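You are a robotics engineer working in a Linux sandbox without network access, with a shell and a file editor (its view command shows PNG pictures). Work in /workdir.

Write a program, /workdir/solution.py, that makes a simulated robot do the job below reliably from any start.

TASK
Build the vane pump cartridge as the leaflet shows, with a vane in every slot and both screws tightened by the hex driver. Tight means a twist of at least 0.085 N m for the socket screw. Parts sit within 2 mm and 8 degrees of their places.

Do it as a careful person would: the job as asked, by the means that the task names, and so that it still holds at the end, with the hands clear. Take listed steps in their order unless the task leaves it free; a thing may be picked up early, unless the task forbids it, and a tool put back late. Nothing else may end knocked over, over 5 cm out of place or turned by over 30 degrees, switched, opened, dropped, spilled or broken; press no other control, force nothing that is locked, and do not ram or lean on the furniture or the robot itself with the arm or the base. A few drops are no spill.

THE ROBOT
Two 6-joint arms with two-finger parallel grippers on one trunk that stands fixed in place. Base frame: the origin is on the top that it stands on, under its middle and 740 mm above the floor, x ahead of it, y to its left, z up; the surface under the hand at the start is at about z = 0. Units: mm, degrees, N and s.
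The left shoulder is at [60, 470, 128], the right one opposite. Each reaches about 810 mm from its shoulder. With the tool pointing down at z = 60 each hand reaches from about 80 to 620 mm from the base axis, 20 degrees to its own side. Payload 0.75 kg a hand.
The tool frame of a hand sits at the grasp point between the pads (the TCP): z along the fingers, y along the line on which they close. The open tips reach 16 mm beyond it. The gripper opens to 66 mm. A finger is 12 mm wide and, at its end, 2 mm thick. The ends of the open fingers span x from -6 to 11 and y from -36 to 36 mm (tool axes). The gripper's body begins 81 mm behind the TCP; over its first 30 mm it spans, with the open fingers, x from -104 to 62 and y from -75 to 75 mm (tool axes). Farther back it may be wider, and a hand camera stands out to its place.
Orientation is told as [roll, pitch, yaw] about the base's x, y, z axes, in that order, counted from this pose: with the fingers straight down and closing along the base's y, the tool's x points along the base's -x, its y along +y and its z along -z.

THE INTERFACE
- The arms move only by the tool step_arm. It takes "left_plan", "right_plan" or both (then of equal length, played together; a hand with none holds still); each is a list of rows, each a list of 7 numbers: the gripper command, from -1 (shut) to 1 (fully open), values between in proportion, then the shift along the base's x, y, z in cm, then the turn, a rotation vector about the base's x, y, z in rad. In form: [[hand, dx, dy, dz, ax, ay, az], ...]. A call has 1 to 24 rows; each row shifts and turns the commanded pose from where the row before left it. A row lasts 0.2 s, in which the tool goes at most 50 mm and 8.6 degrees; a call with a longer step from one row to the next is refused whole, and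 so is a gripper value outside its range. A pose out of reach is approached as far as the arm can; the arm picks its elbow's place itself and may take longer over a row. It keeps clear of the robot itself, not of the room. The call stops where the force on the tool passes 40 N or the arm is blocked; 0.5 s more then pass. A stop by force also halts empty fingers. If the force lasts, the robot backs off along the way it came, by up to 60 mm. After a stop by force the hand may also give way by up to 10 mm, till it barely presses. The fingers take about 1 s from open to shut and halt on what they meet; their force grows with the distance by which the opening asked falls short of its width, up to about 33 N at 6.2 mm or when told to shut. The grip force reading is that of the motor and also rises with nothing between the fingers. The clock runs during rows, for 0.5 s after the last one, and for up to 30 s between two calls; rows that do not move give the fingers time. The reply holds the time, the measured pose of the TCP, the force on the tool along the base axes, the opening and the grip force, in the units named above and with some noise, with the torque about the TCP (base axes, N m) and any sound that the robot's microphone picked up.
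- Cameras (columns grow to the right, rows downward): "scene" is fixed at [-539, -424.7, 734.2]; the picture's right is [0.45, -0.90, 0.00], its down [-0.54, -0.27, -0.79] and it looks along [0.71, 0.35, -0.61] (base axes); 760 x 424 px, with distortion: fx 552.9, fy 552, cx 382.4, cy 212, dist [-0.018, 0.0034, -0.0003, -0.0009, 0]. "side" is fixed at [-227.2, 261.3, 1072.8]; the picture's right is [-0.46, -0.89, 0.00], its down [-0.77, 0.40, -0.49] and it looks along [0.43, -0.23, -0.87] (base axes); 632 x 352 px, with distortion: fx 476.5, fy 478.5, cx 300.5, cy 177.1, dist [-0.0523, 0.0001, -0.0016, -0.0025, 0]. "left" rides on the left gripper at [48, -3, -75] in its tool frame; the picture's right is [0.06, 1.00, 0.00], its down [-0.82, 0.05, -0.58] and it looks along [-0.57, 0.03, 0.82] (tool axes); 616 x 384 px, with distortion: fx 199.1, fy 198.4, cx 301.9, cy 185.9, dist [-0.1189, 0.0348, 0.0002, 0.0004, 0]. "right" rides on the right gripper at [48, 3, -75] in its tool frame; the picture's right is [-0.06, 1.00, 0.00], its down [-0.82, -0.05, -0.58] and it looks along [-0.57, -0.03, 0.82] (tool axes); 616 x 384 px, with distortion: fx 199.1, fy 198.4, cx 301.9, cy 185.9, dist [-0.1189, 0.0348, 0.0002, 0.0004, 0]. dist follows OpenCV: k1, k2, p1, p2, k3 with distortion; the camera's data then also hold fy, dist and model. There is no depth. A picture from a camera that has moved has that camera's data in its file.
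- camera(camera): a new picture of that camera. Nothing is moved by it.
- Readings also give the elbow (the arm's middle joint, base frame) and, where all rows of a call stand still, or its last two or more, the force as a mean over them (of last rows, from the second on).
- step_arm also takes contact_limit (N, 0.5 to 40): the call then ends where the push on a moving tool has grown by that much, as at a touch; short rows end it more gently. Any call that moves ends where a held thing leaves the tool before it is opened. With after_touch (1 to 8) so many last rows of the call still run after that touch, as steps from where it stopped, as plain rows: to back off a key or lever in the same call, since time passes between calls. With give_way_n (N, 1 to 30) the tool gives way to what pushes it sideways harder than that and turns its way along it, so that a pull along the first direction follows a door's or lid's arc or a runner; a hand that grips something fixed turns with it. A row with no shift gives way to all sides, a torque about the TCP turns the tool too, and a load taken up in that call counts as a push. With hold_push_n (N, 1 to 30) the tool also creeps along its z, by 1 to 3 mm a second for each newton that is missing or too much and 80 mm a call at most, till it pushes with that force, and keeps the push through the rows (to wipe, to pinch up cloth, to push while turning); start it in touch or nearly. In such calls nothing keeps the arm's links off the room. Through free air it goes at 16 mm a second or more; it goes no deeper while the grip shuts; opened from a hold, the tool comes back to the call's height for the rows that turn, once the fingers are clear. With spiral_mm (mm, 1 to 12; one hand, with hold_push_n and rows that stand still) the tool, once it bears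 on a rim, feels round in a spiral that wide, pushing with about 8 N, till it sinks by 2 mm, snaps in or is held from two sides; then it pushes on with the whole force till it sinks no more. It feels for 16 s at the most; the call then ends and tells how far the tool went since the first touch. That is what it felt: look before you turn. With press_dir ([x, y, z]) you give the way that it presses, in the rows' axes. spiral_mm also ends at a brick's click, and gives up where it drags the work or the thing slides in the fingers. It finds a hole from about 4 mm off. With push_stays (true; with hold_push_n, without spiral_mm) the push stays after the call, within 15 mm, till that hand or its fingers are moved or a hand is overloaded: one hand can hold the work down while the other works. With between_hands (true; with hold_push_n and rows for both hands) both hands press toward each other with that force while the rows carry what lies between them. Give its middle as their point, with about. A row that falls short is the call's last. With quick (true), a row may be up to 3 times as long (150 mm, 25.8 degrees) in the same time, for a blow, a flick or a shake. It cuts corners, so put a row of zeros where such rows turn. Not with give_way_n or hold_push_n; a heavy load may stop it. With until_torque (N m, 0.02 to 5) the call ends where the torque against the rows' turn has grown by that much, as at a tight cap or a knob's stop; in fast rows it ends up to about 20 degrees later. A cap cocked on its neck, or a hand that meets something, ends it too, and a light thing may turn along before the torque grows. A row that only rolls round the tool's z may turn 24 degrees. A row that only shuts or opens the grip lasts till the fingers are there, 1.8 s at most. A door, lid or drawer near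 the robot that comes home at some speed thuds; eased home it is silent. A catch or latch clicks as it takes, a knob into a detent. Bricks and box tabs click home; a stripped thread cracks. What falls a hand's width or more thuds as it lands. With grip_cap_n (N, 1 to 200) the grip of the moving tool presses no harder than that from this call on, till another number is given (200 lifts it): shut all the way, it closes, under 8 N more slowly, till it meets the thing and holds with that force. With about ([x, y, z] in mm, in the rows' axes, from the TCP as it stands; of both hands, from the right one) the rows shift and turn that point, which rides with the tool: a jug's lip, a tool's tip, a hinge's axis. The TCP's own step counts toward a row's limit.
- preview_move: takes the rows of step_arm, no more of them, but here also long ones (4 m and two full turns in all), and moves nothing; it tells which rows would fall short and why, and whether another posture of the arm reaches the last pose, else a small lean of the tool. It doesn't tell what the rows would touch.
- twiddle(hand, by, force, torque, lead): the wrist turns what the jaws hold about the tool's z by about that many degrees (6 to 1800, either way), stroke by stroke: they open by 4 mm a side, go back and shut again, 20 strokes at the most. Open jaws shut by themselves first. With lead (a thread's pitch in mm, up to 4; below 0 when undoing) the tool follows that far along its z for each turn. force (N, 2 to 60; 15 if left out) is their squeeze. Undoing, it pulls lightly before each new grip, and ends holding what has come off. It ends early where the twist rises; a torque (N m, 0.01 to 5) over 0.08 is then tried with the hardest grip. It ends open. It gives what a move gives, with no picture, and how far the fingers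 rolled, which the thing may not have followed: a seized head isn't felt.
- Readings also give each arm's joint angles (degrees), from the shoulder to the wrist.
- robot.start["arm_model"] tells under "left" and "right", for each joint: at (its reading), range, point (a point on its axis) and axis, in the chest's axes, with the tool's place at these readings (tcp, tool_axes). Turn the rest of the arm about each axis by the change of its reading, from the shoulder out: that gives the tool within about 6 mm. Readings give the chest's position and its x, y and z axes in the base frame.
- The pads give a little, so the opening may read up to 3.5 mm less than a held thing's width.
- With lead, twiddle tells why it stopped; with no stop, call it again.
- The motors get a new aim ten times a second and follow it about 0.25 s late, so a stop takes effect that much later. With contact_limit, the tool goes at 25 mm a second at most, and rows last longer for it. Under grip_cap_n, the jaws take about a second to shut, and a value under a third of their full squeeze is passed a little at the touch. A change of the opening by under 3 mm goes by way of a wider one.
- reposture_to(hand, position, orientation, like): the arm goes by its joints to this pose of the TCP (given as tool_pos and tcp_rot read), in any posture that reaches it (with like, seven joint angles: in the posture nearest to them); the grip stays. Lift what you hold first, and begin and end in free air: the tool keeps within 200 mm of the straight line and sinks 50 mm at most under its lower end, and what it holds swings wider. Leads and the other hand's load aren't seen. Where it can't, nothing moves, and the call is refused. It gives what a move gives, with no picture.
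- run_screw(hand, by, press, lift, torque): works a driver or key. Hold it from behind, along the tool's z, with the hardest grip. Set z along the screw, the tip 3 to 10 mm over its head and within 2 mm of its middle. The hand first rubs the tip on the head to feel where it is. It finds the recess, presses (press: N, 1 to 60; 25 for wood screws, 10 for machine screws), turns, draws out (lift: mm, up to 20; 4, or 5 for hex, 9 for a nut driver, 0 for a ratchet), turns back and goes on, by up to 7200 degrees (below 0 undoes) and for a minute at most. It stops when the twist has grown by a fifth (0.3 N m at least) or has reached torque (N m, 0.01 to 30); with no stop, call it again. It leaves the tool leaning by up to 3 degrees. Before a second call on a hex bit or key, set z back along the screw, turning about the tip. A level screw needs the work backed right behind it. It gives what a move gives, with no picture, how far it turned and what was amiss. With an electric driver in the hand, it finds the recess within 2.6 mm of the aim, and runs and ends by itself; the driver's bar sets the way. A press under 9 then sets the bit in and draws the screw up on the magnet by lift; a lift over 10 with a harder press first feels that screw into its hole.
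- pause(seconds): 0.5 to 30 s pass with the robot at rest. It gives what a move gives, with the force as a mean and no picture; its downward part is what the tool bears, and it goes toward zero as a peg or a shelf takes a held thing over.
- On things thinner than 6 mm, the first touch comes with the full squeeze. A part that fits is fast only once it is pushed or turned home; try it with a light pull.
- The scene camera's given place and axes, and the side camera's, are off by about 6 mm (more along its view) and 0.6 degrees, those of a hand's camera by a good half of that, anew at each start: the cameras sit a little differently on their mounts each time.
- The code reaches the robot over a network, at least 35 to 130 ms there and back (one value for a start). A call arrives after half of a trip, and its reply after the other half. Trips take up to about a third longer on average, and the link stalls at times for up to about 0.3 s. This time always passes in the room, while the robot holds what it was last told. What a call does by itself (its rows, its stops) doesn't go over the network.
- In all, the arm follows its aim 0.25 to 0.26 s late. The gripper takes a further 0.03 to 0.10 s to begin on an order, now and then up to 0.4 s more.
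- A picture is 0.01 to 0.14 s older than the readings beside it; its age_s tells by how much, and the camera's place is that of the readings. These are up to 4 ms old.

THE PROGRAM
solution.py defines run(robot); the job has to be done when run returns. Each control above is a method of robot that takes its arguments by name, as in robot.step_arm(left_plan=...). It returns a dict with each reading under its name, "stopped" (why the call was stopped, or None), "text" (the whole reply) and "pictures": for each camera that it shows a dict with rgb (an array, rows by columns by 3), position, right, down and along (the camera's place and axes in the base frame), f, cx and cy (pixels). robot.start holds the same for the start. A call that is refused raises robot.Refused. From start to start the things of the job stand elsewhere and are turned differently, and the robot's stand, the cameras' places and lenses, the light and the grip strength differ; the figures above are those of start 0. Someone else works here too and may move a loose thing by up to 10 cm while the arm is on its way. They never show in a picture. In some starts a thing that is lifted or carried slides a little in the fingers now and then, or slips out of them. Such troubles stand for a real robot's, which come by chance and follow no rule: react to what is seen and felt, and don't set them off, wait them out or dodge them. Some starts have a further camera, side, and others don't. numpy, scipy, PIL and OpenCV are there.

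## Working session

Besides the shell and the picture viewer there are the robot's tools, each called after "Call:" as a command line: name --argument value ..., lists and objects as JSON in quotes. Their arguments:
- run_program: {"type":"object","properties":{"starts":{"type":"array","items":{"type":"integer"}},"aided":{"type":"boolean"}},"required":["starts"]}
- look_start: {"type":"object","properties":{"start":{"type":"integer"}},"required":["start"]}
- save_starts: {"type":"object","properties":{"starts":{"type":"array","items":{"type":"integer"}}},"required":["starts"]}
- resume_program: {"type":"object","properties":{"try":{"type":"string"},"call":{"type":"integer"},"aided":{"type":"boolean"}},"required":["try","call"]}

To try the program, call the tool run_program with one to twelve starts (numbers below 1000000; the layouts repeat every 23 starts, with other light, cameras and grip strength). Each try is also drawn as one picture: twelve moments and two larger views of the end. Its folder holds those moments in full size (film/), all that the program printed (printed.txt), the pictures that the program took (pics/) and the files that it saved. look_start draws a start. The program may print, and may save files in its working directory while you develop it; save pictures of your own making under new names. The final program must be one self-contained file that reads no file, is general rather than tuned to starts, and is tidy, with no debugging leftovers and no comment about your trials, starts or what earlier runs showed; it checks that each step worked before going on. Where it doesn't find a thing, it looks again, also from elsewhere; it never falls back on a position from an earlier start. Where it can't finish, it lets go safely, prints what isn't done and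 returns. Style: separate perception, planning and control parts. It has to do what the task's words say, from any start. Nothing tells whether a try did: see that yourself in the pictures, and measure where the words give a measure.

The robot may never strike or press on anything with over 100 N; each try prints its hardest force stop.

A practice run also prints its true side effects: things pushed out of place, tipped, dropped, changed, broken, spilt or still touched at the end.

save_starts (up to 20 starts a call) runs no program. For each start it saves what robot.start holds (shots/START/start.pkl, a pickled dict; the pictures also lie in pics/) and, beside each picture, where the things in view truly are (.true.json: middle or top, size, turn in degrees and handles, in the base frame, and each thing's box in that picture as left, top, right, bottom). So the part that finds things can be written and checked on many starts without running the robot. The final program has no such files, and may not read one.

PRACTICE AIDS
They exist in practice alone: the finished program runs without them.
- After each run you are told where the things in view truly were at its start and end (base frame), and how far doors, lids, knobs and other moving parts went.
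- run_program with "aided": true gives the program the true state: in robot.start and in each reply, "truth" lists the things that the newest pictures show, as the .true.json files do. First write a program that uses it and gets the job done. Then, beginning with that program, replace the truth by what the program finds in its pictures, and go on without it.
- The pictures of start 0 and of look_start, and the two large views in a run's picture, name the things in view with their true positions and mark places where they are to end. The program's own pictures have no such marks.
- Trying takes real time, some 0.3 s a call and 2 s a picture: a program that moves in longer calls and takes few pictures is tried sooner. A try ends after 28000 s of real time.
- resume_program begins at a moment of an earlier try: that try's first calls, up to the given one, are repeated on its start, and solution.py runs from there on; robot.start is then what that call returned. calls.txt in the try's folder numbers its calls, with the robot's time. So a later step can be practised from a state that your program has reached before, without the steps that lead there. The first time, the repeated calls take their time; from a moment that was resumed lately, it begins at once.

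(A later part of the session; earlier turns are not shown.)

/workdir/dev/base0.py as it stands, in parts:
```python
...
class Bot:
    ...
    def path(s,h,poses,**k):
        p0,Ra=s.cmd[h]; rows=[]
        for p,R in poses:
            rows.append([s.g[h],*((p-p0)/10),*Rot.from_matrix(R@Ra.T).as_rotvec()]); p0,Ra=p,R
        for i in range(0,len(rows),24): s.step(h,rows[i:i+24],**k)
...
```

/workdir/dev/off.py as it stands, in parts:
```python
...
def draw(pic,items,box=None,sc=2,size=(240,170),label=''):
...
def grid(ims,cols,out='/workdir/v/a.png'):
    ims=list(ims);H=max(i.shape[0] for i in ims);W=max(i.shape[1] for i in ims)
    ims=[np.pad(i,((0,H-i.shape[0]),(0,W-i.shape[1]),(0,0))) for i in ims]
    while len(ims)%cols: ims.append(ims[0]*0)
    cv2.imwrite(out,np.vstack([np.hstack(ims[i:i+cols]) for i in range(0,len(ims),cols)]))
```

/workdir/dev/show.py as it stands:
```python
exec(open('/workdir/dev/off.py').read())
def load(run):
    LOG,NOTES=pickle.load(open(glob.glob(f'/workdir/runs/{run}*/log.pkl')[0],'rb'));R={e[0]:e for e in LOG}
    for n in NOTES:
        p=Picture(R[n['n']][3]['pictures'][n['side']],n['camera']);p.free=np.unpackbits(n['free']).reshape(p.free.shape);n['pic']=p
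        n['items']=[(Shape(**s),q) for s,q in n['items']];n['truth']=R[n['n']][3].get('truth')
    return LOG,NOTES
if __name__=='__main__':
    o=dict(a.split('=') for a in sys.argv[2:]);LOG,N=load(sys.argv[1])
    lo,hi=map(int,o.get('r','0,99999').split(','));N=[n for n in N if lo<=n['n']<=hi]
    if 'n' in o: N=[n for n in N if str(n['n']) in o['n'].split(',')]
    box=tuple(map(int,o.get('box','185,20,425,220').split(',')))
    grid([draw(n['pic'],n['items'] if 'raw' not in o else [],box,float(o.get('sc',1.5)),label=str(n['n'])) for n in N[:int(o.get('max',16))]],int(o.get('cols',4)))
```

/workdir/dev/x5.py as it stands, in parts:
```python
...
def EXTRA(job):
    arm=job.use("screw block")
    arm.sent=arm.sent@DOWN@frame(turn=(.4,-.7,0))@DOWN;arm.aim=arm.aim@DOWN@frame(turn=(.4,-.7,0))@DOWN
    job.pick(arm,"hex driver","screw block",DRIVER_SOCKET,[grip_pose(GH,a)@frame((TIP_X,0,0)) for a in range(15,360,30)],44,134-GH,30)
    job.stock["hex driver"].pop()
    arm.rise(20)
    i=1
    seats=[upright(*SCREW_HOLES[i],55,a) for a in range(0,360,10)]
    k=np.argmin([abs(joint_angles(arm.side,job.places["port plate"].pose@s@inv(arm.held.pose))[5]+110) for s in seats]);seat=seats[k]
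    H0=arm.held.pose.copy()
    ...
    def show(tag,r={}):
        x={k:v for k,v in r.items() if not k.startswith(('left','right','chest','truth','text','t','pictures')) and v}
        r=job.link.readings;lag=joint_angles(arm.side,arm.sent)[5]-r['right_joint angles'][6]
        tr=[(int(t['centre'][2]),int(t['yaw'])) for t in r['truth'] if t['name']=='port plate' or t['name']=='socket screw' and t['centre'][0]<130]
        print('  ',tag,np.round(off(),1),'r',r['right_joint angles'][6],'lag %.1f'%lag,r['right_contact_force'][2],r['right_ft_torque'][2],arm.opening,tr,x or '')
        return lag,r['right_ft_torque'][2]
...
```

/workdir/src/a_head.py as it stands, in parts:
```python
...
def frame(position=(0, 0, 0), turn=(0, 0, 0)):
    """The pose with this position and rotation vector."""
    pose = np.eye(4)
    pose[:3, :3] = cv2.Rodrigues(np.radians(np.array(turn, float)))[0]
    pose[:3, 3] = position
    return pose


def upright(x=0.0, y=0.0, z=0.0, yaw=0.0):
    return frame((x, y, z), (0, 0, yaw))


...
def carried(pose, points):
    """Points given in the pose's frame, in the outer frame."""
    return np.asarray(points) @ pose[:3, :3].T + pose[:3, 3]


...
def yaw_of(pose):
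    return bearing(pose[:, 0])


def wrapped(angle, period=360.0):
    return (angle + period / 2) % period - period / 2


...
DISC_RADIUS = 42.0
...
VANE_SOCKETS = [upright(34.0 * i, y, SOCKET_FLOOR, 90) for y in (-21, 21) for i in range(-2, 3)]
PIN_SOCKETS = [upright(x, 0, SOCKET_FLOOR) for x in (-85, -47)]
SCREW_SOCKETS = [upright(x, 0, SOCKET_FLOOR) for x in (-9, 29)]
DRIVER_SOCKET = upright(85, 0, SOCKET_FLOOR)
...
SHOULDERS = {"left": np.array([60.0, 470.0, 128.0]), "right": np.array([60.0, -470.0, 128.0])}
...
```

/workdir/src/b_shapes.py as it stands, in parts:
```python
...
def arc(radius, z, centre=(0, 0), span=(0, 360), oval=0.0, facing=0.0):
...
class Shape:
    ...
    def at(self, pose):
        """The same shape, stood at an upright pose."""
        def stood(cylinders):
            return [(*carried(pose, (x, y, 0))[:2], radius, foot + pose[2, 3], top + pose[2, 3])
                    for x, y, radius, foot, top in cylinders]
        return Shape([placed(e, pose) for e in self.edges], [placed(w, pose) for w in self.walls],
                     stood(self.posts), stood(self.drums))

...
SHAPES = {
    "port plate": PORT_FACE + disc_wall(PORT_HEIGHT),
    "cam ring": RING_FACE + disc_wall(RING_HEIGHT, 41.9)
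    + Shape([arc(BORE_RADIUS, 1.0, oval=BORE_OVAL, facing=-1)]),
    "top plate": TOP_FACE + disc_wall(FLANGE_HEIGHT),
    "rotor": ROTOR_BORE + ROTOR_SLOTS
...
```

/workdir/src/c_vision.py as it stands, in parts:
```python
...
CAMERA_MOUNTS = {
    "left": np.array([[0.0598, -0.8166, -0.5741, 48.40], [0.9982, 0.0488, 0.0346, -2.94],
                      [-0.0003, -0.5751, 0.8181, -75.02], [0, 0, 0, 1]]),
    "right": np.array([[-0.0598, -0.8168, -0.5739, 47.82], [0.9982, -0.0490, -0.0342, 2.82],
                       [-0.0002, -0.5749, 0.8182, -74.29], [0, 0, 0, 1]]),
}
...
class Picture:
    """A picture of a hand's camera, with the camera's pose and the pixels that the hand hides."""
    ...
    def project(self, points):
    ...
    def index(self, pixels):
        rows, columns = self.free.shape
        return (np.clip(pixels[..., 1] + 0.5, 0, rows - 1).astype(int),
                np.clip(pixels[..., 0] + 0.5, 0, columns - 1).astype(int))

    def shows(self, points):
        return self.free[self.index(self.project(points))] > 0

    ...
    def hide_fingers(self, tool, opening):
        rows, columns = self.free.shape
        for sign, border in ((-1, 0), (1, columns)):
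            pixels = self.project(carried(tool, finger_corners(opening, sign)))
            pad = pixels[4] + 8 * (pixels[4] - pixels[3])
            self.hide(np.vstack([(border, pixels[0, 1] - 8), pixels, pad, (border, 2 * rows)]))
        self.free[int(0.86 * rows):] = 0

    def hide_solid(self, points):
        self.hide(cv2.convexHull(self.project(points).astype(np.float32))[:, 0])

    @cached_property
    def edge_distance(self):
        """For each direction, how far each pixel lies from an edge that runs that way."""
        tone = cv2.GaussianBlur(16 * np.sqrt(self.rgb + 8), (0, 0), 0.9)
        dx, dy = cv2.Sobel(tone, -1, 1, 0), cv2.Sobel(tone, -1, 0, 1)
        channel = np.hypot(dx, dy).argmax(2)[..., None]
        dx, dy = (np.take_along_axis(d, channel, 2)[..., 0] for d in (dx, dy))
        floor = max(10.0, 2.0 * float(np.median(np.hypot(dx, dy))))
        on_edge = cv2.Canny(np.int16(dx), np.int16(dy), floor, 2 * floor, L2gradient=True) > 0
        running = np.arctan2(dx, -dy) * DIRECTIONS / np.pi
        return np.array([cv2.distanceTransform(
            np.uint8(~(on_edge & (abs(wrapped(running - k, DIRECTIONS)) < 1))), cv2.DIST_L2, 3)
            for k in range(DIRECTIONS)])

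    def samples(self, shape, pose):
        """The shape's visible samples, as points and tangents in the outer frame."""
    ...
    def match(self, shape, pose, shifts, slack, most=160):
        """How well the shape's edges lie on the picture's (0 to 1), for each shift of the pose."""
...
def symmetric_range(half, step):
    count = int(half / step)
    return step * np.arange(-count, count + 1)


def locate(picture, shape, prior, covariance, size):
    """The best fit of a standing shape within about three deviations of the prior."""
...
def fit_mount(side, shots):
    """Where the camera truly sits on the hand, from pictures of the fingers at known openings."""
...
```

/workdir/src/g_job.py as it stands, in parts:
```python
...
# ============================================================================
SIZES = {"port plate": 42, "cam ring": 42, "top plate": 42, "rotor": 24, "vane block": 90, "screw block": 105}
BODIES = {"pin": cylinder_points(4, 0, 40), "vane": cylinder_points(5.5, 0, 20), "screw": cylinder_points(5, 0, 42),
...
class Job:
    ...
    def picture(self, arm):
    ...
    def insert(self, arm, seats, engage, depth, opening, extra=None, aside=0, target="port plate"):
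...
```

Call:
run_program --starts '[0,1,2,3,4,5,6,7,8,9,10,11]' --aided true

```text
start 0: the program ran to its end; ended at 28 s after 22 calls; force stops 0; side effects: none; picture: runs/021_start0/film.png
truly, at the start (base frame, mm): port plate middle [130.0, 37.0, 16.0], turned -100.0 degrees; cam ring middle [246.0, -66.0, 10.0], turned -98.0 degrees; slotted rotor middle [79.0, 187.0, 10.0], turned -2.0 degrees; top plate middle [181.0, 172.0, 12.0], turned -164.0 degrees; vane middle [86.0, -96.0, 14.0], turned -35.0 degrees; vane middle [67.0, -124.0, 14.0], turned -35.0 degrees; vane middle [47.0, -151.0, 14.0], turned -35.0 degrees; vane middle [27.0, -179.0, 14.0], turned -35.0 degrees; vane middle [8.0, -207.0, 14.0], turned -35.0 degrees; vane middle [120.0, -120.0, 14.0], turned -35.0 degrees; vane middle [101.0, -148.0, 14.0], turned -35.0 degrees; vane middle [81.0, -176.0, 14.0], turned -35.0 degrees; vane middle [62.0, -203.0, 14.0], turned -35.0 degrees; vane middle [42.0, -231.0, 14.0], turned -35.0 degrees; locating pin middle [213.0, -179.0, 24.0], turned -87.0 degrees; locating pin middle [215.0, -217.0, 24.0], turned -87.0 degrees
truly, at the end (base frame, mm): port plate middle [130.0, 37.0, 16.0], turned -100.0 degrees; cam ring middle [246.0, -66.0, 10.0], turned -98.0 degrees; slotted rotor middle [79.0, 187.0, 10.0], turned -2.0 degrees; top plate middle [181.0, 172.0, 12.0], turned -164.0 degrees; vane middle [86.0, -96.0, 14.0], turned -35.0 degrees; vane middle [67.0, -124.0, 14.0], turned -35.0 degrees; vane middle [47.0, -151.0, 14.0], turned -35.0 degrees; vane middle [27.0, -179.0, 14.0], turned -35.0 degrees; vane middle [8.0, -207.0, 14.0], turned -35.0 degrees; vane middle [120.0, -120.0, 14.0], turned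 -35.0 degrees; vane middle [101.0, -148.0, 14.0], turned -35.0 degrees; vane middle [81.0, -176.0, 14.0], turned -35.0 degrees; vane middle [62.0, -203.0, 14.0], turned -35.0 degrees; vane middle [42.0, -231.0, 14.0], turned -35.0 degrees; locating pin middle [213.0, -179.0, 24.0], turned -87.0 degrees; locating pin middle [215.0, -217.0, 24.0], turned -87.0 degrees
== end call 0 t 0.0

start 1: the program ran to its end; ended at 27 s after 22 calls; force stops 0; side effects: none; picture: runs/021_start1/film.png
truly, at the start (base frame, mm): port plate middle [176.0, 24.0, 16.0], turned -167.0 degrees; cam ring middle [224.0, -116.0, 10.0], turned 35.0 degrees; slotted rotor middle [250.0, -302.0, 10.0], turned -20.0 degrees; top plate middle [-3.0, -184.0, 12.0], turned 131.0 degrees; vane middle [162.0, 167.0, 14.0], turned 150.0 degrees; vane middle [179.0, 197.0, 14.0], turned 150.0 degrees; vane middle [196.0, 226.0, 14.0], turned 150.0 degrees; vane middle [213.0, 256.0, 14.0], turned 150.0 degrees; vane middle [230.0, 285.0, 14.0], turned 150.0 degrees; vane middle [126.0, 188.0, 14.0], turned 150.0 degrees; vane middle [143.0, 218.0, 14.0], turned 150.0 degrees; vane middle [160.0, 247.0, 14.0], turned 150.0 degrees; vane middle [177.0, 277.0, 14.0], turned 150.0 degrees; vane middle [194.0, 306.0, 14.0], turned 150.0 degrees; locating pin middle [28.0, 150.0, 24.0], turned 93.0 degrees; locating pin middle [26.0, 188.0, 24.0], turned 93.0 degrees
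truly, at the end (base frame, mm): port plate middle [176.0, 24.0, 16.0], turned -167.0 degrees; cam ring middle [224.0, -116.0, 10.0], turned 35.0 degrees; slotted rotor middle [250.0, -302.0, 10.0], turned -20.0 degrees; top plate middle [-3.0, -184.0, 12.0], turned 131.0 degrees; vane middle [162.0, 167.0, 14.0], turned 150.0 degrees; vane middle [179.0, 197.0, 14.0], turned 150.0 degrees; vane middle [196.0, 226.0, 14.0], turned 150.0 degrees; vane middle [213.0, 256.0, 14.0], turned 150.0 degrees; vane middle [230.0, 285.0, 14.0], turned 150.0 degrees; vane middle [126.0, 188.0, 14.0], turned 150.0 degrees; vane middle [143.0, 218.0, 14.0], turned 150.0 degrees; vane middle [160.0, 247.0, 14.0], turned 150.0 degrees; vane middle [177.0, 277.0, 14.0], turned 150.0 degrees; vane middle [194.0, 306.0, 14.0], turned 150.0 degrees; locating pin middle [28.0, 150.0, 24.0], turned 93.0 degrees; locating pin middle [26.0, 188.0, 24.0], turned 93.0 degrees
== end call 0 t 0.0

start 2: the program ran to its end; ended at 27 s after 22 calls; force stops 0; side effects: none; picture: runs/021_start2/film.png
truly, at the start (base frame, mm): port plate middle [257.0, 170.0, 16.0], turned 148.0 degrees; cam ring middle [252.0, 19.0, 10.0], turned -116.0 degrees; slotted rotor middle [25.0, 221.0, 10.0], turned -138.0 degrees; top plate middle [179.0, 336.0, 12.0], turned -100.0 degrees; vane middle [45.0, -189.0, 14.0], turned 9.0 degrees; vane middle [51.0, -223.0, 14.0], turned 9.0 degrees; vane middle [56.0, -257.0, 14.0], turned 9.0 degrees; vane middle [61.0, -290.0, 14.0], turned 9.0 degrees; vane middle [67.0, -324.0, 14.0], turned 9.0 degrees; vane middle [87.0, -183.0, 14.0], turned 9.0 degrees; vane middle [92.0, -216.0, 14.0], turned 9.0 degrees; vane middle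 [98.0, -250.0, 14.0], turned 9.0 degrees; vane middle [103.0, -284.0, 14.0], turned 9.0 degrees; vane middle [108.0, -317.0, 14.0], turned 9.0 degrees; locating pin middle [287.0, -132.0, 24.0], turned -119.0 degrees; locating pin middle [269.0, -166.0, 24.0], turned -119.0 degrees
truly, at the end (base frame, mm): port plate middle [257.0, 170.0, 16.0], turned 148.0 degrees; cam ring middle [252.0, 19.0, 10.0], turned -116.0 degrees; slotted rotor middle [25.0, 221.0, 10.0], turned -138.0 degrees; top plate middle [179.0, 336.0, 12.0], turned -100.0 degrees; vane middle [45.0, -189.0, 14.0], turned 9.0 degrees; vane middle [51.0, -223.0, 14.0], turned 9.0 degrees; vane middle [56.0, -257.0, 14.0], turned 9.0 degrees; vane middle [61.0, -290.0, 14.0], turned 9.0 degrees; vane middle [67.0, -324.0, 14.0], turned 9.0 degrees; vane middle [87.0, -183.0, 14.0], turned 9.0 degrees; vane middle [92.0, -216.0, 14.0], turned 9.0 degrees; vane middle [98.0, -250.0, 14.0], turned 9.0 degrees; vane middle [103.0, -284.0, 14.0], turned 9.0 degrees; vane middle [108.0, -317.0, 14.0], turned 9.0 degrees; locating pin middle [287.0, -132.0, 24.0], turned -119.0 degrees; locating pin middle [269.0, -166.0, 24.0], turned -119.0 degrees
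== end call 0 t 0.0

start 3: the program ran to its end; ended at 28 s after 23 calls; force stops 0; side effects: none; picture: runs/021_start3/film.png
truly, at the start (base frame, mm): port plate middle [153.0, 18.0, 16.0], turned -175.0 degrees; cam ring middle [210.0, -319.0, 10.0], turned -101.0 degrees; slotted rotor middle [126.0, -149.0, 10.0], turned 80.0 degrees; top plate middle [64.0, -310.0, 12.0], turned 56.0 degrees; vane middle [211.0, 203.0, 14.0], turned -168.0 degrees; vane middle [204.0, 236.0, 14.0], turned -168.0 degrees; vane middle [197.0, 269.0, 14.0], turned -168.0 degrees; vane middle [190.0, 303.0, 14.0], turned -168.0 degrees; vane middle [183.0, 336.0, 14.0], turned -168.0 degrees; vane middle [170.0, 194.0, 14.0], turned -168.0 degrees; vane middle [163.0, 227.0, 14.0], turned -168.0 degrees; vane middle [156.0, 261.0, 14.0], turned -168.0 degrees; vane middle [149.0, 294.0, 14.0], turned -168.0 degrees; vane middle [142.0, 327.0, 14.0], turned -168.0 degrees; locating pin middle [-22.0, 132.0, 24.0], turned 66.0 degrees; locating pin middle [-7.0, 166.0, 24.0], turned 66.0 degrees
truly, at the end (base frame, mm): port plate middle [153.0, 18.0, 16.0], turned -175.0 degrees; cam ring middle [210.0, -319.0, 10.0], turned -101.0 degrees; slotted rotor middle [126.0, -149.0, 10.0], turned 80.0 degrees; top plate middle [64.0, -310.0, 12.0], turned 56.0 degrees; vane middle [211.0, 203.0, 14.0], turned -168.0 degrees; vane middle [204.0, 236.0, 14.0], turned -168.0 degrees; vane middle [197.0, 269.0, 14.0], turned -168.0 degrees; vane middle [190.0, 303.0, 14.0], turned -168.0 degrees; vane middle [183.0, 336.0, 14.0], turned -168.0 degrees; vane middle [170.0, 194.0, 14.0], turned -168.0 degrees; vane middle [163.0, 227.0, 14.0], turned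 -168.0 degrees; vane middle [156.0, 261.0, 14.0], turned -168.0 degrees; vane middle [149.0, 294.0, 14.0], turned -168.0 degrees; vane middle [142.0, 327.0, 14.0], turned -168.0 degrees; locating pin middle [-22.0, 132.0, 24.0], turned 66.0 degrees; locating pin middle [-7.0, 166.0, 24.0], turned 66.0 degrees
== end call 0 t 0.0
   !! 2 step_arm [None, 'row 1 (row 1: the arm is stretched; short by 11.0 mm and 0.0 degrees)']

start 4: the program ran to its end; ended at 27 s after 22 calls; force stops 0; side effects: none; picture: runs/021_start4/film.png
truly, at the start (base frame, mm): port plate middle [116.0, 28.0, 16.0], turned -19.0 degrees; cam ring middle [270.0, 189.0, 10.0], turned -176.0 degrees; slotted rotor middle [120.0, 275.0, 10.0], turned -79.0 degrees; top plate middle [-5.0, 235.0, 12.0], turned -87.0 degrees; vane middle [5.0, -159.0, 14.0], turned 23.0 degrees; vane middle [18.0, -191.0, 14.0], turned 23.0 degrees; vane middle [31.0, -222.0, 14.0], turned 23.0 degrees; vane middle [44.0, -253.0, 14.0], turned 23.0 degrees; vane middle [57.0, -285.0, 14.0], turned 23.0 degrees; vane middle [43.0, -143.0, 14.0], turned 23.0 degrees; vane middle [57.0, -175.0, 14.0], turned 23.0 degrees; vane middle [70.0, -206.0, 14.0], turned 23.0 degrees; vane middle [83.0, -237.0, 14.0], turned 23.0 degrees; vane middle [96.0, -269.0, 14.0], turned 23.0 degrees; locating pin middle [187.0, -86.0, 24.0], turned -83.0 degrees; locating pin middle [192.0, -123.0, 24.0], turned -83.0 degrees
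truly, at the end (base frame, mm): port plate middle [116.0, 28.0, 16.0], turned -19.0 degrees; cam ring middle [270.0, 189.0, 10.0], turned -176.0 degrees; slotted rotor middle [120.0, 275.0, 10.0], turned -79.0 degrees; top plate middle [-5.0, 235.0, 12.0], turned -87.0 degrees; vane middle [5.0, -159.0, 14.0], turned 23.0 degrees; vane middle [18.0, -191.0, 14.0], turned 23.0 degrees; vane middle [31.0, -222.0, 14.0], turned 23.0 degrees; vane middle [44.0, -253.0, 14.0], turned 23.0 degrees; vane middle [57.0, -285.0, 14.0], turned 23.0 degrees; vane middle [43.0, -143.0, 14.0], turned 23.0 degrees; vane middle [57.0, -175.0, 14.0], turned 23.0 degrees; vane middle [70.0, -206.0, 14.0], turned 23.0 degrees; vane middle [83.0, -237.0, 14.0], turned 23.0 degrees; vane middle [96.0, -269.0, 14.0], turned 23.0 degrees; locating pin middle [187.0, -86.0, 24.0], turned -83.0 degrees; locating pin middle [192.0, -123.0, 24.0], turned -83.0 degrees
== end call 0 t 0.0

start 5: the program ran to its end; ended at 26 s after 22 calls; force stops 0; side effects: none; picture: runs/021_start5/film.png
truly, at the start (base frame, mm): port plate middle [210.0, -118.0, 16.0], turned -84.0 degrees; cam ring middle [12.0, 118.0, 10.0], turned -31.0 degrees; slotted rotor middle [202.0, -2.0, 10.0], turned -125.0 degrees; top plate middle [207.0, 102.0, 12.0], turned 72.0 degrees; vane middle [39.0, -153.0, 14.0], turned 4.0 degrees; vane middle [42.0, -187.0, 14.0], turned 4.0 degrees; vane middle [44.0, -221.0, 14.0], turned 4.0 degrees; vane middle [47.0, -254.0, 14.0], turned 4.0 degrees; vane middle [49.0, -288.0, 14.0], turned 4.0 degrees; vane middle [84.0, -184.0, 14.0], turned 4.0 degrees; vane middle [86.0, -217.0, 14.0], turned 4.0 degrees; vane middle [89.0, -251.0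, 14.0], turned 4.0 degrees; vane middle [91.0, -285.0, 14.0], turned 4.0 degrees; locating pin middle [260.0, -227.0, 24.0], turned -109.0 degrees; locating pin middle [248.0, -262.0, 24.0], turned -109.0 degrees; socket screw middle [235.0, -298.0, 25.0], turned -109.0 degrees
truly, at the end (base frame, mm): port plate middle [210.0, -118.0, 16.0], turned -84.0 degrees; cam ring middle [12.0, 118.0, 10.0], turned -31.0 degrees; slotted rotor middle [202.0, -2.0, 10.0], turned -125.0 degrees; top plate middle [207.0, 102.0, 12.0], turned 72.0 degrees; vane middle [39.0, -153.0, 14.0], turned 4.0 degrees; vane middle [42.0, -187.0, 14.0], turned 4.0 degrees; vane middle [44.0, -221.0, 14.0], turned 4.0 degrees; vane middle [47.0, -254.0, 14.0], turned 4.0 degrees; vane middle [49.0, -288.0, 14.0], turned 4.0 degrees; vane middle [84.0, -184.0, 14.0], turned 4.0 degrees; vane middle [86.0, -217.0, 14.0], turned 4.0 degrees; vane middle [89.0, -251.0, 14.0], turned 4.0 degrees; vane middle [91.0, -285.0, 14.0], turned 4.0 degrees; locating pin middle [260.0, -227.0, 24.0], turned -109.0 degrees; locating pin middle [248.0, -262.0, 24.0], turned -109.0 degrees; socket screw middle [235.0, -298.0, 25.0], turned -109.0 degrees
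== end call 0 t 0.0

start 6: the program ran to its end; ended at 27 s after 22 calls; force stops 0; side effects: none; picture: runs/021_start6/film.png
truly, at the start (base frame, mm): port plate middle [215.0, -20.0, 16.0], turned -52.0 degrees; cam ring middle [35.0, 131.0, 10.0], turned 38.0 degrees; slotted rotor middle [179.0, 178.0, 10.0], turned -90.0 degrees; top plate middle [153.0, 327.0, 12.0], turned -25.0 degrees; vane middle [55.0, -150.0, 14.0], turned 11.0 degrees; vane middle [61.0, -184.0, 14.0], turned 11.0 degrees; vane middle [68.0, -217.0, 14.0], turned 11.0 degrees; vane middle [75.0, -250.0, 14.0], turned 11.0 degrees; vane middle [81.0, -284.0, 14.0], turned 11.0 degrees; vane middle [96.0, -142.0, 14.0], turned 11.0 degrees; vane middle [102.0, -175.0, 14.0], turned 11.0 degrees; vane middle [109.0, -209.0, 14.0], turned 11.0 degrees; vane middle [116.0, -242.0, 14.0], turned 11.0 degrees; vane middle [122.0, -275.0, 14.0], turned 11.0 degrees; locating pin middle [188.0, -174.0, 24.0], turned -64.0 degrees; locating pin middle [205.0, -208.0, 24.0], turned -64.0 degrees
truly, at the end (base frame, mm): port plate middle [215.0, -20.0, 16.0], turned -52.0 degrees; cam ring middle [35.0, 131.0, 10.0], turned 38.0 degrees; slotted rotor middle [179.0, 178.0, 10.0], turned -90.0 degrees; top plate middle [153.0, 327.0, 12.0], turned -25.0 degrees; vane middle [55.0, -150.0, 14.0], turned 11.0 degrees; vane middle [61.0, -184.0, 14.0], turned 11.0 degrees; vane middle [68.0, -217.0, 14.0], turned 11.0 degrees; vane middle [75.0, -250.0, 14.0], turned 11.0 degrees; vane middle [81.0, -284.0, 14.0], turned 11.0 degrees; vane middle [96.0, -142.0, 14.0], turned 11.0 degrees; vane middle [102.0, -175.0, 14.0], turned 11.0 degrees; vane middle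 [109.0, -209.0, 14.0], turned 11.0 degrees; vane middle [116.0, -242.0, 14.0], turned 11.0 degrees; vane middle [122.0, -275.0, 14.0], turned 11.0 degrees; locating pin middle [188.0, -174.0, 24.0], turned -64.0 degrees; locating pin middle [205.0, -208.0, 24.0], turned -64.0 degrees
== end call 0 t 0.0

start 7: the program ran to its end; ended at 27 s after 22 calls; force stops 0; side effects: none; picture: runs/021_start7/film.png
truly, at the start (base frame, mm): port plate middle [139.0, 10.0, 16.0], turned -98.0 degrees; cam ring middle [-13.0, 269.0, 10.0], turned 130.0 degrees; slotted rotor middle [188.0, 347.0, 10.0], turned -176.0 degrees; top plate middle [126.0, 154.0, 12.0], turned -109.0 degrees; vane middle [55.0, -152.0, 14.0], turned 20.0 degrees; vane middle [66.0, -184.0, 14.0], turned 20.0 degrees; vane middle [77.0, -216.0, 14.0], turned 20.0 degrees; vane middle [89.0, -248.0, 14.0], turned 20.0 degrees; vane middle [100.0, -280.0, 14.0], turned 20.0 degrees; vane middle [94.0, -138.0, 14.0], turned 20.0 degrees; vane middle [106.0, -170.0, 14.0], turned 20.0 degrees; vane middle [117.0, -202.0, 14.0], turned 20.0 degrees; vane middle [128.0, -234.0, 14.0], turned 20.0 degrees; vane middle [140.0, -266.0, 14.0], turned 20.0 degrees; locating pin middle [278.0, -82.0, 24.0], turned -105.0 degrees; locating pin middle [268.0, -118.0, 24.0], turned -105.0 degrees
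truly, at the end (base frame, mm): port plate middle [139.0, 10.0, 16.0], turned -98.0 degrees; cam ring middle [-13.0, 269.0, 10.0], turned 130.0 degrees; slotted rotor middle [188.0, 347.0, 10.0], turned -176.0 degrees; top plate middle [126.0, 154.0, 12.0], turned -109.0 degrees; vane middle [55.0, -152.0, 14.0], turned 20.0 degrees; vane middle [66.0, -184.0, 14.0], turned 20.0 degrees; vane middle [77.0, -216.0, 14.0], turned 20.0 degrees; vane middle [89.0, -248.0, 14.0], turned 20.0 degrees; vane middle [100.0, -280.0, 14.0], turned 20.0 degrees; vane middle [94.0, -138.0, 14.0], turned 20.0 degrees; vane middle [106.0, -170.0, 14.0], turned 20.0 degrees; vane middle [117.0, -202.0, 14.0], turned 20.0 degrees; vane middle [128.0, -234.0, 14.0], turned 20.0 degrees; vane middle [140.0, -266.0, 14.0], turned 20.0 degrees; locating pin middle [278.0, -82.0, 24.0], turned -105.0 degrees; locating pin middle [268.0, -118.0, 24.0], turned -105.0 degrees
== end call 0 t 0.0

start 8: the program ran to its end; ended at 27 s after 22 calls; force stops 0; side effects: none; picture: runs/021_start8/film.png
truly, at the start (base frame, mm): port plate middle [177.0, -11.0, 16.0], turned -153.0 degrees; cam ring middle [85.0, 239.0, 10.0], turned 137.0 degrees; slotted rotor middle [18.0, 103.0, 10.0], turned -123.0 degrees; top plate middle [323.0, 213.0, 12.0], turned -174.0 degrees; vane middle [45.0, -112.0, 14.0], turned -2.0 degrees; vane middle [44.0, -146.0, 14.0], turned -2.0 degrees; vane middle [43.0, -180.0, 14.0], turned -2.0 degrees; vane middle [43.0, -214.0, 14.0], turned -2.0 degrees; vane middle [42.0, -248.0, 14.0], turned -2.0 degrees; vane middle [87.0, -113.0, 14.0], turned -2.0 degrees; vane middle [86.0, -147.0, 14.0], turned -2.0 degrees; vane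 middle [85.0, -181.0, 14.0], turned -2.0 degrees; vane middle [84.0, -215.0, 14.0], turned -2.0 degrees; vane middle [84.0, -249.0, 14.0], turned -2.0 degrees; locating pin middle [217.0, -207.0, 24.0], turned -106.0 degrees; locating pin middle [207.0, -244.0, 24.0], turned -106.0 degrees
truly, at the end (base frame, mm): port plate middle [177.0, -11.0, 16.0], turned -153.0 degrees; cam ring middle [85.0, 239.0, 10.0], turned 137.0 degrees; slotted rotor middle [18.0, 103.0, 10.0], turned -123.0 degrees; top plate middle [323.0, 213.0, 12.0], turned -174.0 degrees; vane middle [45.0, -112.0, 14.0], turned -2.0 degrees; vane middle [44.0, -146.0, 14.0], turned -2.0 degrees; vane middle [43.0, -180.0, 14.0], turned -2.0 degrees; vane middle [43.0, -214.0, 14.0], turned -2.0 degrees; vane middle [42.0, -248.0, 14.0], turned -2.0 degrees; vane middle [87.0, -113.0, 14.0], turned -2.0 degrees; vane middle [86.0, -147.0, 14.0], turned -2.0 degrees; vane middle [85.0, -181.0, 14.0], turned -2.0 degrees; vane middle [84.0, -215.0, 14.0], turned -2.0 degrees; vane middle [84.0, -249.0, 14.0], turned -2.0 degrees; locating pin middle [217.0, -207.0, 24.0], turned -106.0 degrees; locating pin middle [207.0, -244.0, 24.0], turned -106.0 degrees
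== end call 0 t 0.0

start 9: the program ran to its end; ended at 26 s after 22 calls; force stops 0; side effects: none; picture: runs/021_start9/film.png
truly, at the start (base frame, mm): port plate middle [188.0, 38.0, 16.0], turned -110.0 degrees; cam ring middle [67.0, 154.0, 10.0], turned 100.0 degrees; slotted rotor middle [53.0, 299.0, 10.0], turned 133.0 degrees; top plate middle [251.0, 213.0, 12.0], turned -175.0 degrees; vane middle [64.0, -78.0, 14.0], turned 3.0 degrees; vane middle [66.0, -112.0, 14.0], turned 3.0 degrees; vane middle [67.0, -146.0, 14.0], turned 3.0 degrees; vane middle [69.0, -180.0, 14.0], turned 3.0 degrees; vane middle [71.0, -214.0, 14.0], turned 3.0 degrees; vane middle [106.0, -76.0, 14.0], turned 3.0 degrees; vane middle [108.0, -110.0, 14.0], turned 3.0 degrees; vane middle [109.0, -144.0, 14.0], turned 3.0 degrees; vane middle [111.0, -178.0, 14.0], turned 3.0 degrees; vane middle [113.0, -212.0, 14.0], turned 3.0 degrees; locating pin middle [229.0, -73.0, 24.0], turned -79.0 degrees; locating pin middle [237.0, -111.0, 24.0], turned -79.0 degrees
truly, at the end (base frame, mm): port plate middle [188.0, 38.0, 16.0], turned -110.0 degrees; cam ring middle [67.0, 154.0, 10.0], turned 100.0 degrees; slotted rotor middle [53.0, 299.0, 10.0], turned 133.0 degrees; top plate middle [251.0, 213.0, 12.0], turned -175.0 degrees; vane middle [64.0, -78.0, 14.0], turned 3.0 degrees; vane middle [66.0, -112.0, 14.0], turned 3.0 degrees; vane middle [67.0, -146.0, 14.0], turned 3.0 degrees; vane middle [69.0, -180.0, 14.0], turned 3.0 degrees; vane middle [71.0, -214.0, 14.0], turned 3.0 degrees; vane middle [106.0, -76.0, 14.0], turned 3.0 degrees; vane middle [108.0, -110.0, 14.0], turned 3.0 degrees; vane middle [109.0, -144.0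, 14.0], turned 3.0 degrees; vane middle [111.0, -178.0, 14.0], turned 3.0 degrees; vane middle [113.0, -212.0, 14.0], turned 3.0 degrees; locating pin middle [229.0, -73.0, 24.0], turned -79.0 degrees; locating pin middle [237.0, -111.0, 24.0], turned -79.0 degrees
== end call 0 t 0.0

start 10: the program ran to its end; ended at 28 s after 23 calls; force stops 0; side effects: none; picture: runs/021_start10/film.png
truly, at the start (base frame, mm): port plate middle [115.0, 34.0, 16.0], turned 6.0 degrees; cam ring middle [108.0, 177.0, 10.0], turned -120.0 degrees; slotted rotor middle [54.0, 319.0, 10.0], turned -17.0 degrees; top plate middle [248.0, 144.0, 12.0], turned 164.0 degrees; vane middle [52.0, -127.0, 14.0], turned 24.0 degrees; vane middle [66.0, -158.0, 14.0], turned 24.0 degrees; vane middle [80.0, -189.0, 14.0], turned 24.0 degrees; vane middle [93.0, -220.0, 14.0], turned 24.0 degrees; vane middle [107.0, -251.0, 14.0], turned 24.0 degrees; vane middle [90.0, -110.0, 14.0], turned 24.0 degrees; vane middle [104.0, -141.0, 14.0], turned 24.0 degrees; vane middle [118.0, -172.0, 14.0], turned 24.0 degrees; vane middle [132.0, -203.0, 14.0], turned 24.0 degrees; vane middle [146.0, -234.0, 14.0], turned 24.0 degrees; locating pin middle [226.0, -68.0, 24.0], turned -86.0 degrees; locating pin middle [229.0, -105.0, 24.0], turned -86.0 degrees
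truly, at the end (base frame, mm): port plate middle [115.0, 34.0, 16.0], turned 6.0 degrees; cam ring middle [108.0, 177.0, 10.0], turned -120.0 degrees; slotted rotor middle [54.0, 319.0, 10.0], turned -17.0 degrees; top plate middle [248.0, 144.0, 12.0], turned 164.0 degrees; vane middle [52.0, -127.0, 14.0], turned 24.0 degrees; vane middle [66.0, -158.0, 14.0], turned 24.0 degrees; vane middle [80.0, -189.0, 14.0], turned 24.0 degrees; vane middle [93.0, -220.0, 14.0], turned 24.0 degrees; vane middle [90.0, -110.0, 14.0], turned 24.0 degrees; vane middle [104.0, -141.0, 14.0], turned 24.0 degrees; vane middle [118.0, -172.0, 14.0], turned 24.0 degrees; locating pin middle [226.0, -68.0, 24.0], turned -86.0 degrees; locating pin middle [229.0, -105.0, 24.0], turned -86.0 degrees; socket screw middle [232.0, -143.0, 25.0], turned -86.0 degrees; socket screw middle [234.0, -181.0, 25.0], turned -86.0 degrees; hex driver middle [238.0, -237.0, 71.0], turned -86.0 degrees
== end call 0 t 0.0
   !! 1 step_arm [None, 'row 1 (row 1: the arm is stretched; short by 13.0 mm and 0.0 degrees)']

start 11: the program ran to its end; ended at 29 s after 22 calls; force stops 0; side effects: none; picture: runs/021_start11/film.png
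truly, at the start (base frame, mm): port plate middle [231.0, -75.0, 16.0], turned 120.0 degrees; cam ring middle [49.0, -142.0, 10.0], turned -86.0 degrees; slotted rotor middle [310.0, -232.0, 10.0], turned -106.0 degrees; top plate middle [132.0, -279.0, 12.0], turned -62.0 degrees; vane middle [282.0, 142.0, 14.0], turned -167.0 degrees; vane middle [274.0, 175.0, 14.0], turned -167.0 degrees; vane middle [267.0, 209.0, 14.0], turned -167.0 degrees; vane middle [259.0, 242.0, 14.0], turned -167.0 degrees; vane middle [252.0, 275.0, 14.0], turned -167.0 degrees; vane middle [241.0, 133.0, 14.0], turned -167.0 degrees; vane middle [234.0, 166.0, 14.0], turned -167.0 degrees; vane middle [226.0, 199.0, 14.0], turned -167.0 degrees; vane middle [218.0, 232.0, 14.0], turned -167.0 degrees; vane middle [211.0, 265.0, 14.0], turned -167.0 degrees; locating pin middle [100.0, 87.0, 24.0], turned 124.0 degrees; locating pin middle [78.0, 119.0, 24.0], turned 124.0 degrees
truly, at the end (base frame, mm): port plate middle [231.0, -75.0, 16.0], turned 120.0 degrees; cam ring middle [49.0, -142.0, 10.0], turned -86.0 degrees; slotted rotor middle [310.0, -232.0, 10.0], turned -106.0 degrees; top plate middle [132.0, -279.0, 12.0], turned -62.0 degrees; vane middle [282.0, 142.0, 14.0], turned -167.0 degrees; vane middle [274.0, 175.0, 14.0], turned -167.0 degrees; vane middle [267.0, 209.0, 14.0], turned -167.0 degrees; vane middle [259.0, 242.0, 14.0], turned -167.0 degrees; vane middle [252.0, 275.0, 14.0], turned -167.0 degrees; vane middle [241.0, 133.0, 14.0], turned -167.0 degrees; vane middle [234.0, 166.0, 14.0], turned -167.0 degrees; vane middle [226.0, 199.0, 14.0], turned -167.0 degrees; vane middle [218.0, 232.0, 14.0], turned -167.0 degrees; vane middle [211.0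, 265.0, 14.0], turned -167.0 degrees; locating pin middle [100.0, 87.0, 24.0], turned 124.0 degrees; locating pin middle [78.0, 119.0, 24.0], turned 124.0 degrees
== end call 0 t 0.0
```

```bash
cd /workdir && cat > /tmp/z.py <<'EOF'
exec(open('/workdir/dev/show.py').read().split("if __name__")[0])
ims=[]
for s in (1,8):
    LOG,N=load('021_start%d/'%s)
    ims+=[draw(n['pic'],[],(0,0,616,270),.8,label='%d %d'%(s,n['n'])) for n in N if n['opening']>50]
grid(ims,4)
EOF
sed -i "s#runs/{run}\*/log.pkl#runs/{run}{\"\" if run[-1]==\"/\" else \"*/\"}log.pkl#" dev/show.py; python3 /tmp/z.py
```

```text
(no output)
```

View /workdir/v/a.png

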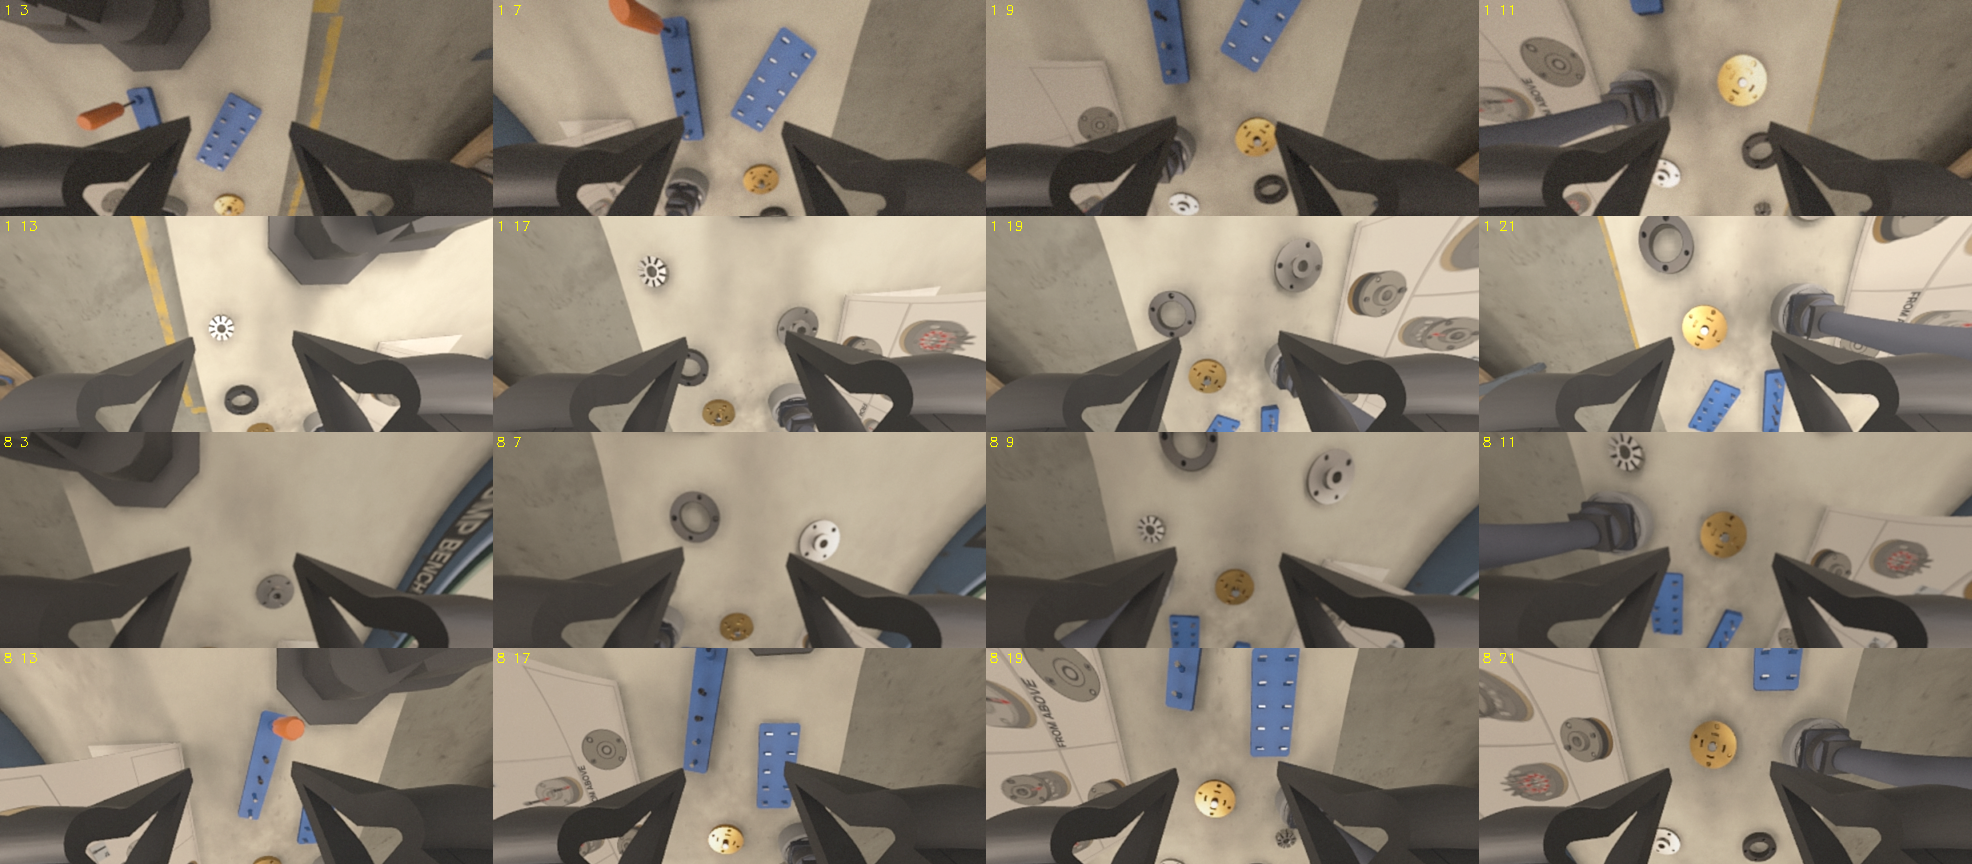

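```bash
cd /workdir && cp -r src /tmp/src_proto && cat > src/d_search.py <<'EOF'
# ============================================================================
# PERCEPTION: FINDING THINGS ANYWHERE ON THE BENCH
# ============================================================================

BENCH_X, BENCH_Y = (-180.0, 420.0), (-480.0, 480.0)
BLUE, STEEL, BRASS, ORANGE = (-9, -0.45), (-0.4, 0.12), (0.1, 9), (0.45, 9)  # ranges of tint


def patch_ring(radius, z):
    return arc(radius, z)[::4, :3]


def patch_rows(length, y, z):
    return np.array(list(itertools.product(np.linspace(8 - length / 2, length / 2 - 8, 7), (-y, y), [z])))


@dataclass
class Looks:
    """How a thing looks: its edges, its radius, the turn after which it looks the same
    again, and patches (points, range of tint)."""
    shape: Shape
    size: float
    period: float
    patches: list

    def tint_share(self, picture, pose, shifts=(0, 0, 0)):
        """The share of the patches' visible points that have their tint, for each shift."""
        right = shown = 0
        for points, (low, high) in self.patches:
            where = picture.index(picture.project(carried(pose, points) + np.reshape(shifts, (-1, 1, 3))))
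            tint, free = picture.tint[where], picture.free[where]
            right, shown = right + (free * (tint > low) * (tint < high)).sum(1), shown + free.sum(1)
        return right / (shown + 1)

    def merit(self, picture, fit):
        return fit.hits / (fit.shown + 40) * (0.5 + 0.5 * self.tint_share(picture, fit.pose)[0])


def rough_poses(picture, looks, count=2):
    """The most promising poses of a standing thing in the whole picture, with their scores."""
    tile = 60.0
    shifts = np.array(list(itertools.product(*[symmetric_range(tile / 2, 4)] * 2, [0])))
    turns = np.arange(0, looks.period, 6) if looks.size > DISC_RADIUS else looks.period / 3 * np.arange(3)
    guesses = []
    for x, y in itertools.product(np.arange(*BENCH_X, tile) + tile / 2, np.arange(*BENCH_Y, tile) + tile / 2):
        if norm(picture.camera[:2, 3] - (x, y)) > 1.15 * picture.camera[2, 3]:
            continue
        near = shifts[picture.shows(shifts + (x, y, 10))]
        for turn in turns if len(near) else ():
            pose = upright(x, y, 0, turn)
            tints = looks.tint_share(picture, pose, near)
            likely = tints > 0.4
            if likely.any():
                scores = picture.match(looks.shape, pose, near[likely], slack=4, most=70) * (1 + tints[likely])
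                guesses.append((scores.max(), frame(near[likely][scores.argmax()]) @ pose))
    chosen = []
    for score, pose in sorted(guesses, key=lambda guess: -guess[0]):
        if len(chosen) < count and all(norm((pose - other)[:2, 3]) > 30 for _, other in chosen):
            chosen.append((score, pose))
    return chosen


def candidates(pictures, looks, count=7):
    """Fits of a thing in the pictures, as (merit, picture's number, fit), the best first."""
    rough = [(score, number, pose) for number, picture in enumerate(pictures)
             for score, pose in rough_poses(picture, looks)]
    round_thing = looks.size <= DISC_RADIUS
    covariance = np.diag([3, 3, 6, 2.5, 2.5, looks.period / 6 if round_thing else 3]) ** 2
    found = []
    for _, number, pose in sorted(rough, key=lambda guess: -guess[0])[:count]:
        for turn in (0, 180) if looks.period > 180 else (0,):
            fit = locate(pictures[number], looks.shape, pose @ upright(yaw=turn), covariance, looks.size)
            found.append((looks.merit(pictures[number], fit), number, fit))
    return sorted(found, key=lambda candidate: -candidate[0])


EOF
python3 - <<'EOF'
s=open('src/c_vision.py').read()
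s=s.replace('''    @cached_property
    def edge_distance(self):''','''    @cached_property
    def tint(self):
        """How much redder than the bench each pixel is, as a log ratio of red to blue."""
        redness = np.log((self.smooth[..., 0] + 6) / (self.smooth[..., 2] + 6))
        return redness - np.median(redness[(self.free > 0) & (redness > -0.2)])

    @cached_property
    def edge_distance(self):''')
open('src/c_vision.py','w').write(s)
EOF
cat > dev/t5.py <<'EOF'
exec(open('/workdir/dev/show.py').read().split("if __name__")[0]);sys.path.insert(0,'/workdir/dev');from lay import lay
def truth(s):
    L=lay(s%23);T={}
    for n,k in (('port plate',)*2,('cam ring',)*2,('slotted rotor','rotor'),('top plate',)*2):
        t=[t for t in L if t['name']==n][0];T[k]=upright(*t['centre'][:2],0,t['yaw'])
    V=[t for t in L if t['name']=='vane'];T['vane block']=upright(*np.mean([t['centre'][:2] for t in V],0),0,V[0]['yaw']+90)
    V=[t for t in L if t['name']=='locating pin'];T['screw block']=upright(*np.mean([t['centre'][:2] for t in V],0),0,V[0]['yaw'])@upright(66)
    return T
def stocked(n,*ks): return sum((SHAPES[k].at(p) for k,S in ks for p in S),SHAPES[n])
LK={'port plate':Looks(SHAPES['port plate'],42,180,[(patch_ring(28,14),BRASS)]),'cam ring':Looks(SHAPES['cam ring'],42,180,[(patch_ring(34,20),STEEL)]),
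 'top plate':Looks(SHAPES['top plate'],42,180,[(patch_ring(28,10),STEEL)]),'rotor':Looks(SHAPES['rotor'],24,36,[(patch_ring(18,20),STEEL)]),
 'vane block':Looks(stocked('vane block',('vane',VANE_SOCKETS)),90,180,[(patch_rows(170,30,10),BLUE)]),
 'screw block':Looks(stocked('screw block',('pin',PIN_SOCKETS),('screw',SCREW_SOCKETS),('hex driver',[DRIVER_SOCKET])),105,360,[(patch_rows(210,15,18),BLUE),(np.array([(85,0,z) for z in (80,95,110,125)]),ORANGE)])}
if __name__=='__main__':
  for s in map(int,sys.argv[2:]):
    LOG,N=load(sys.argv[1]+'_start%d/'%s);T=truth(s);pics=[];t0=time.time()
    for side in SHOULDERS:
        M=[n for n in N if n['side']==side];mount=fit_mount(side,[(n['pic'].data,n['opening']) for n in M[:2]])
        if mount is None: print('NO MOUNT',side);mount=CAMERA_MOUNTS[side]
        for n in M:
            if n['opening']>50: p=Picture(n['pic'].data,n['tool']@mount);p.hide_fingers(n['tool'],n['opening']);pics.append(p)
    o=[]
    for name,lk in LK.items():
        C=candidates(pics,lk);r=''
        for m,i,f in C[:5]:
            d=norm((f.pose-T[name])[:2,3]);a=abs(wrapped(yaw_of(f.pose)-yaw_of(T[name]),lk.period))
            r+=' %d%s'%(100*m,'' if d<45 and a<10 else 'y' if d<45 else 'X')
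        o.append(name[:3]+r)
    print(s,' |'.join(o),'%.0fs'%(time.time()-t0),flush=True)
EOF
export OMP_NUM_THREADS=1; (python3 dev/t5.py 021 0 1 2 3 4 5 > /tmp/a.txt 2>&1 & python3 dev/t5.py 021 6 7 8 9 10 11 > /tmp/b.txt 2>&1; wait); cat /tmp/a.txt /tmp/b.txt
```

```text
0 por 80 76 73 70 68 |cam 78 77 75 74 70 |top 64 63 62 61 55X |rot 75 73 50y 43 32X |van 82 75 67 66 53 |scr 81 71 70 66 57 50s
1 por 78 73 70 69 68 |cam 74 73 73 70 70 |top 68 67 55X 52X 50 |rot 72 71 35X 34y 31X |van 69 67 64 63 43X |scr 66 66 59 53X 47y 45s
2 por 78 73 65 28y 24y |cam 77 77 74 71 71 |top 74 57X 55X 53X 50X |rot 76 68 57y 37X 33X |van 80 72 70 49 41 |scr 80 71 69 58 53y 42s
3 por 77 77 76 75 75 |cam 76 72 64 46X 43X |top 68 62X 59 57 53X |rot 78 72 69 66 64 |van 78 74 72 58X 47 |scr 75 71 65 55X 54y 42s
4 por 74 71 71 70 67 |cam 75 74 73 68 49X |top 60 56 56 54X 51X |rot 74 58 37 27X 26X |van 72 67 64 59X 49 |scr 76 70 67 65 61 45s
5 por 79 78 75 74 72 |cam 68 68 66 50X 41X |top 65 58 57 53 49 |rot 73 72 71 68 63y |van 75 71 69 59 35 |scr 74 69 57 48y 46y 36s
6 por 78 72 71 66 66 |cam 77 74 44X 40X 39X |top 70 64 61X 54X 46X |rot 68 67 67 59 54y |van 75 75 58 56 55 |scr 80 73 70 62 51y 47s
7 por 80 78 75 75 73 |cam 72 66 65 42X 40X |top 66 63 62 61 58 |rot 76 74 31X 29X 28X |van 75 70 68 62 61 |scr 76 75 62 58y 57y 49s
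8 por 80 68 67 67 62 |cam 73 69 58 44X 37X |top 61 61X 58 52 52 |rot 66 64 50y 32X 23X |van 78 73 69 67 60 |scr 75 75 69 60 56y 42s
9 por 78 75 74 73 53 |cam 81 74 73 68 40X |top 70 68 66 56X 56X |rot 68 45 42 36X 36X |van 75 73 71 68 65 |scr 81 80 72 69 60X 49s
10 por 77 73 72 71 68 |cam 80 74 72 71 67 |top 67 63X 62 61 56X |rot 75 61 37y 27X 27X |van 81 78 63 54X 54 |scr 77 73 71 66 64 44s
11 por 75 74 73 72 71 |cam 78 75 70 63 41X |top 73 72 61 52X 47X |rot 70 68 53 48 31X |van 79 77 74 60X 58 |scr 80 79 76 74 58X 44s
```

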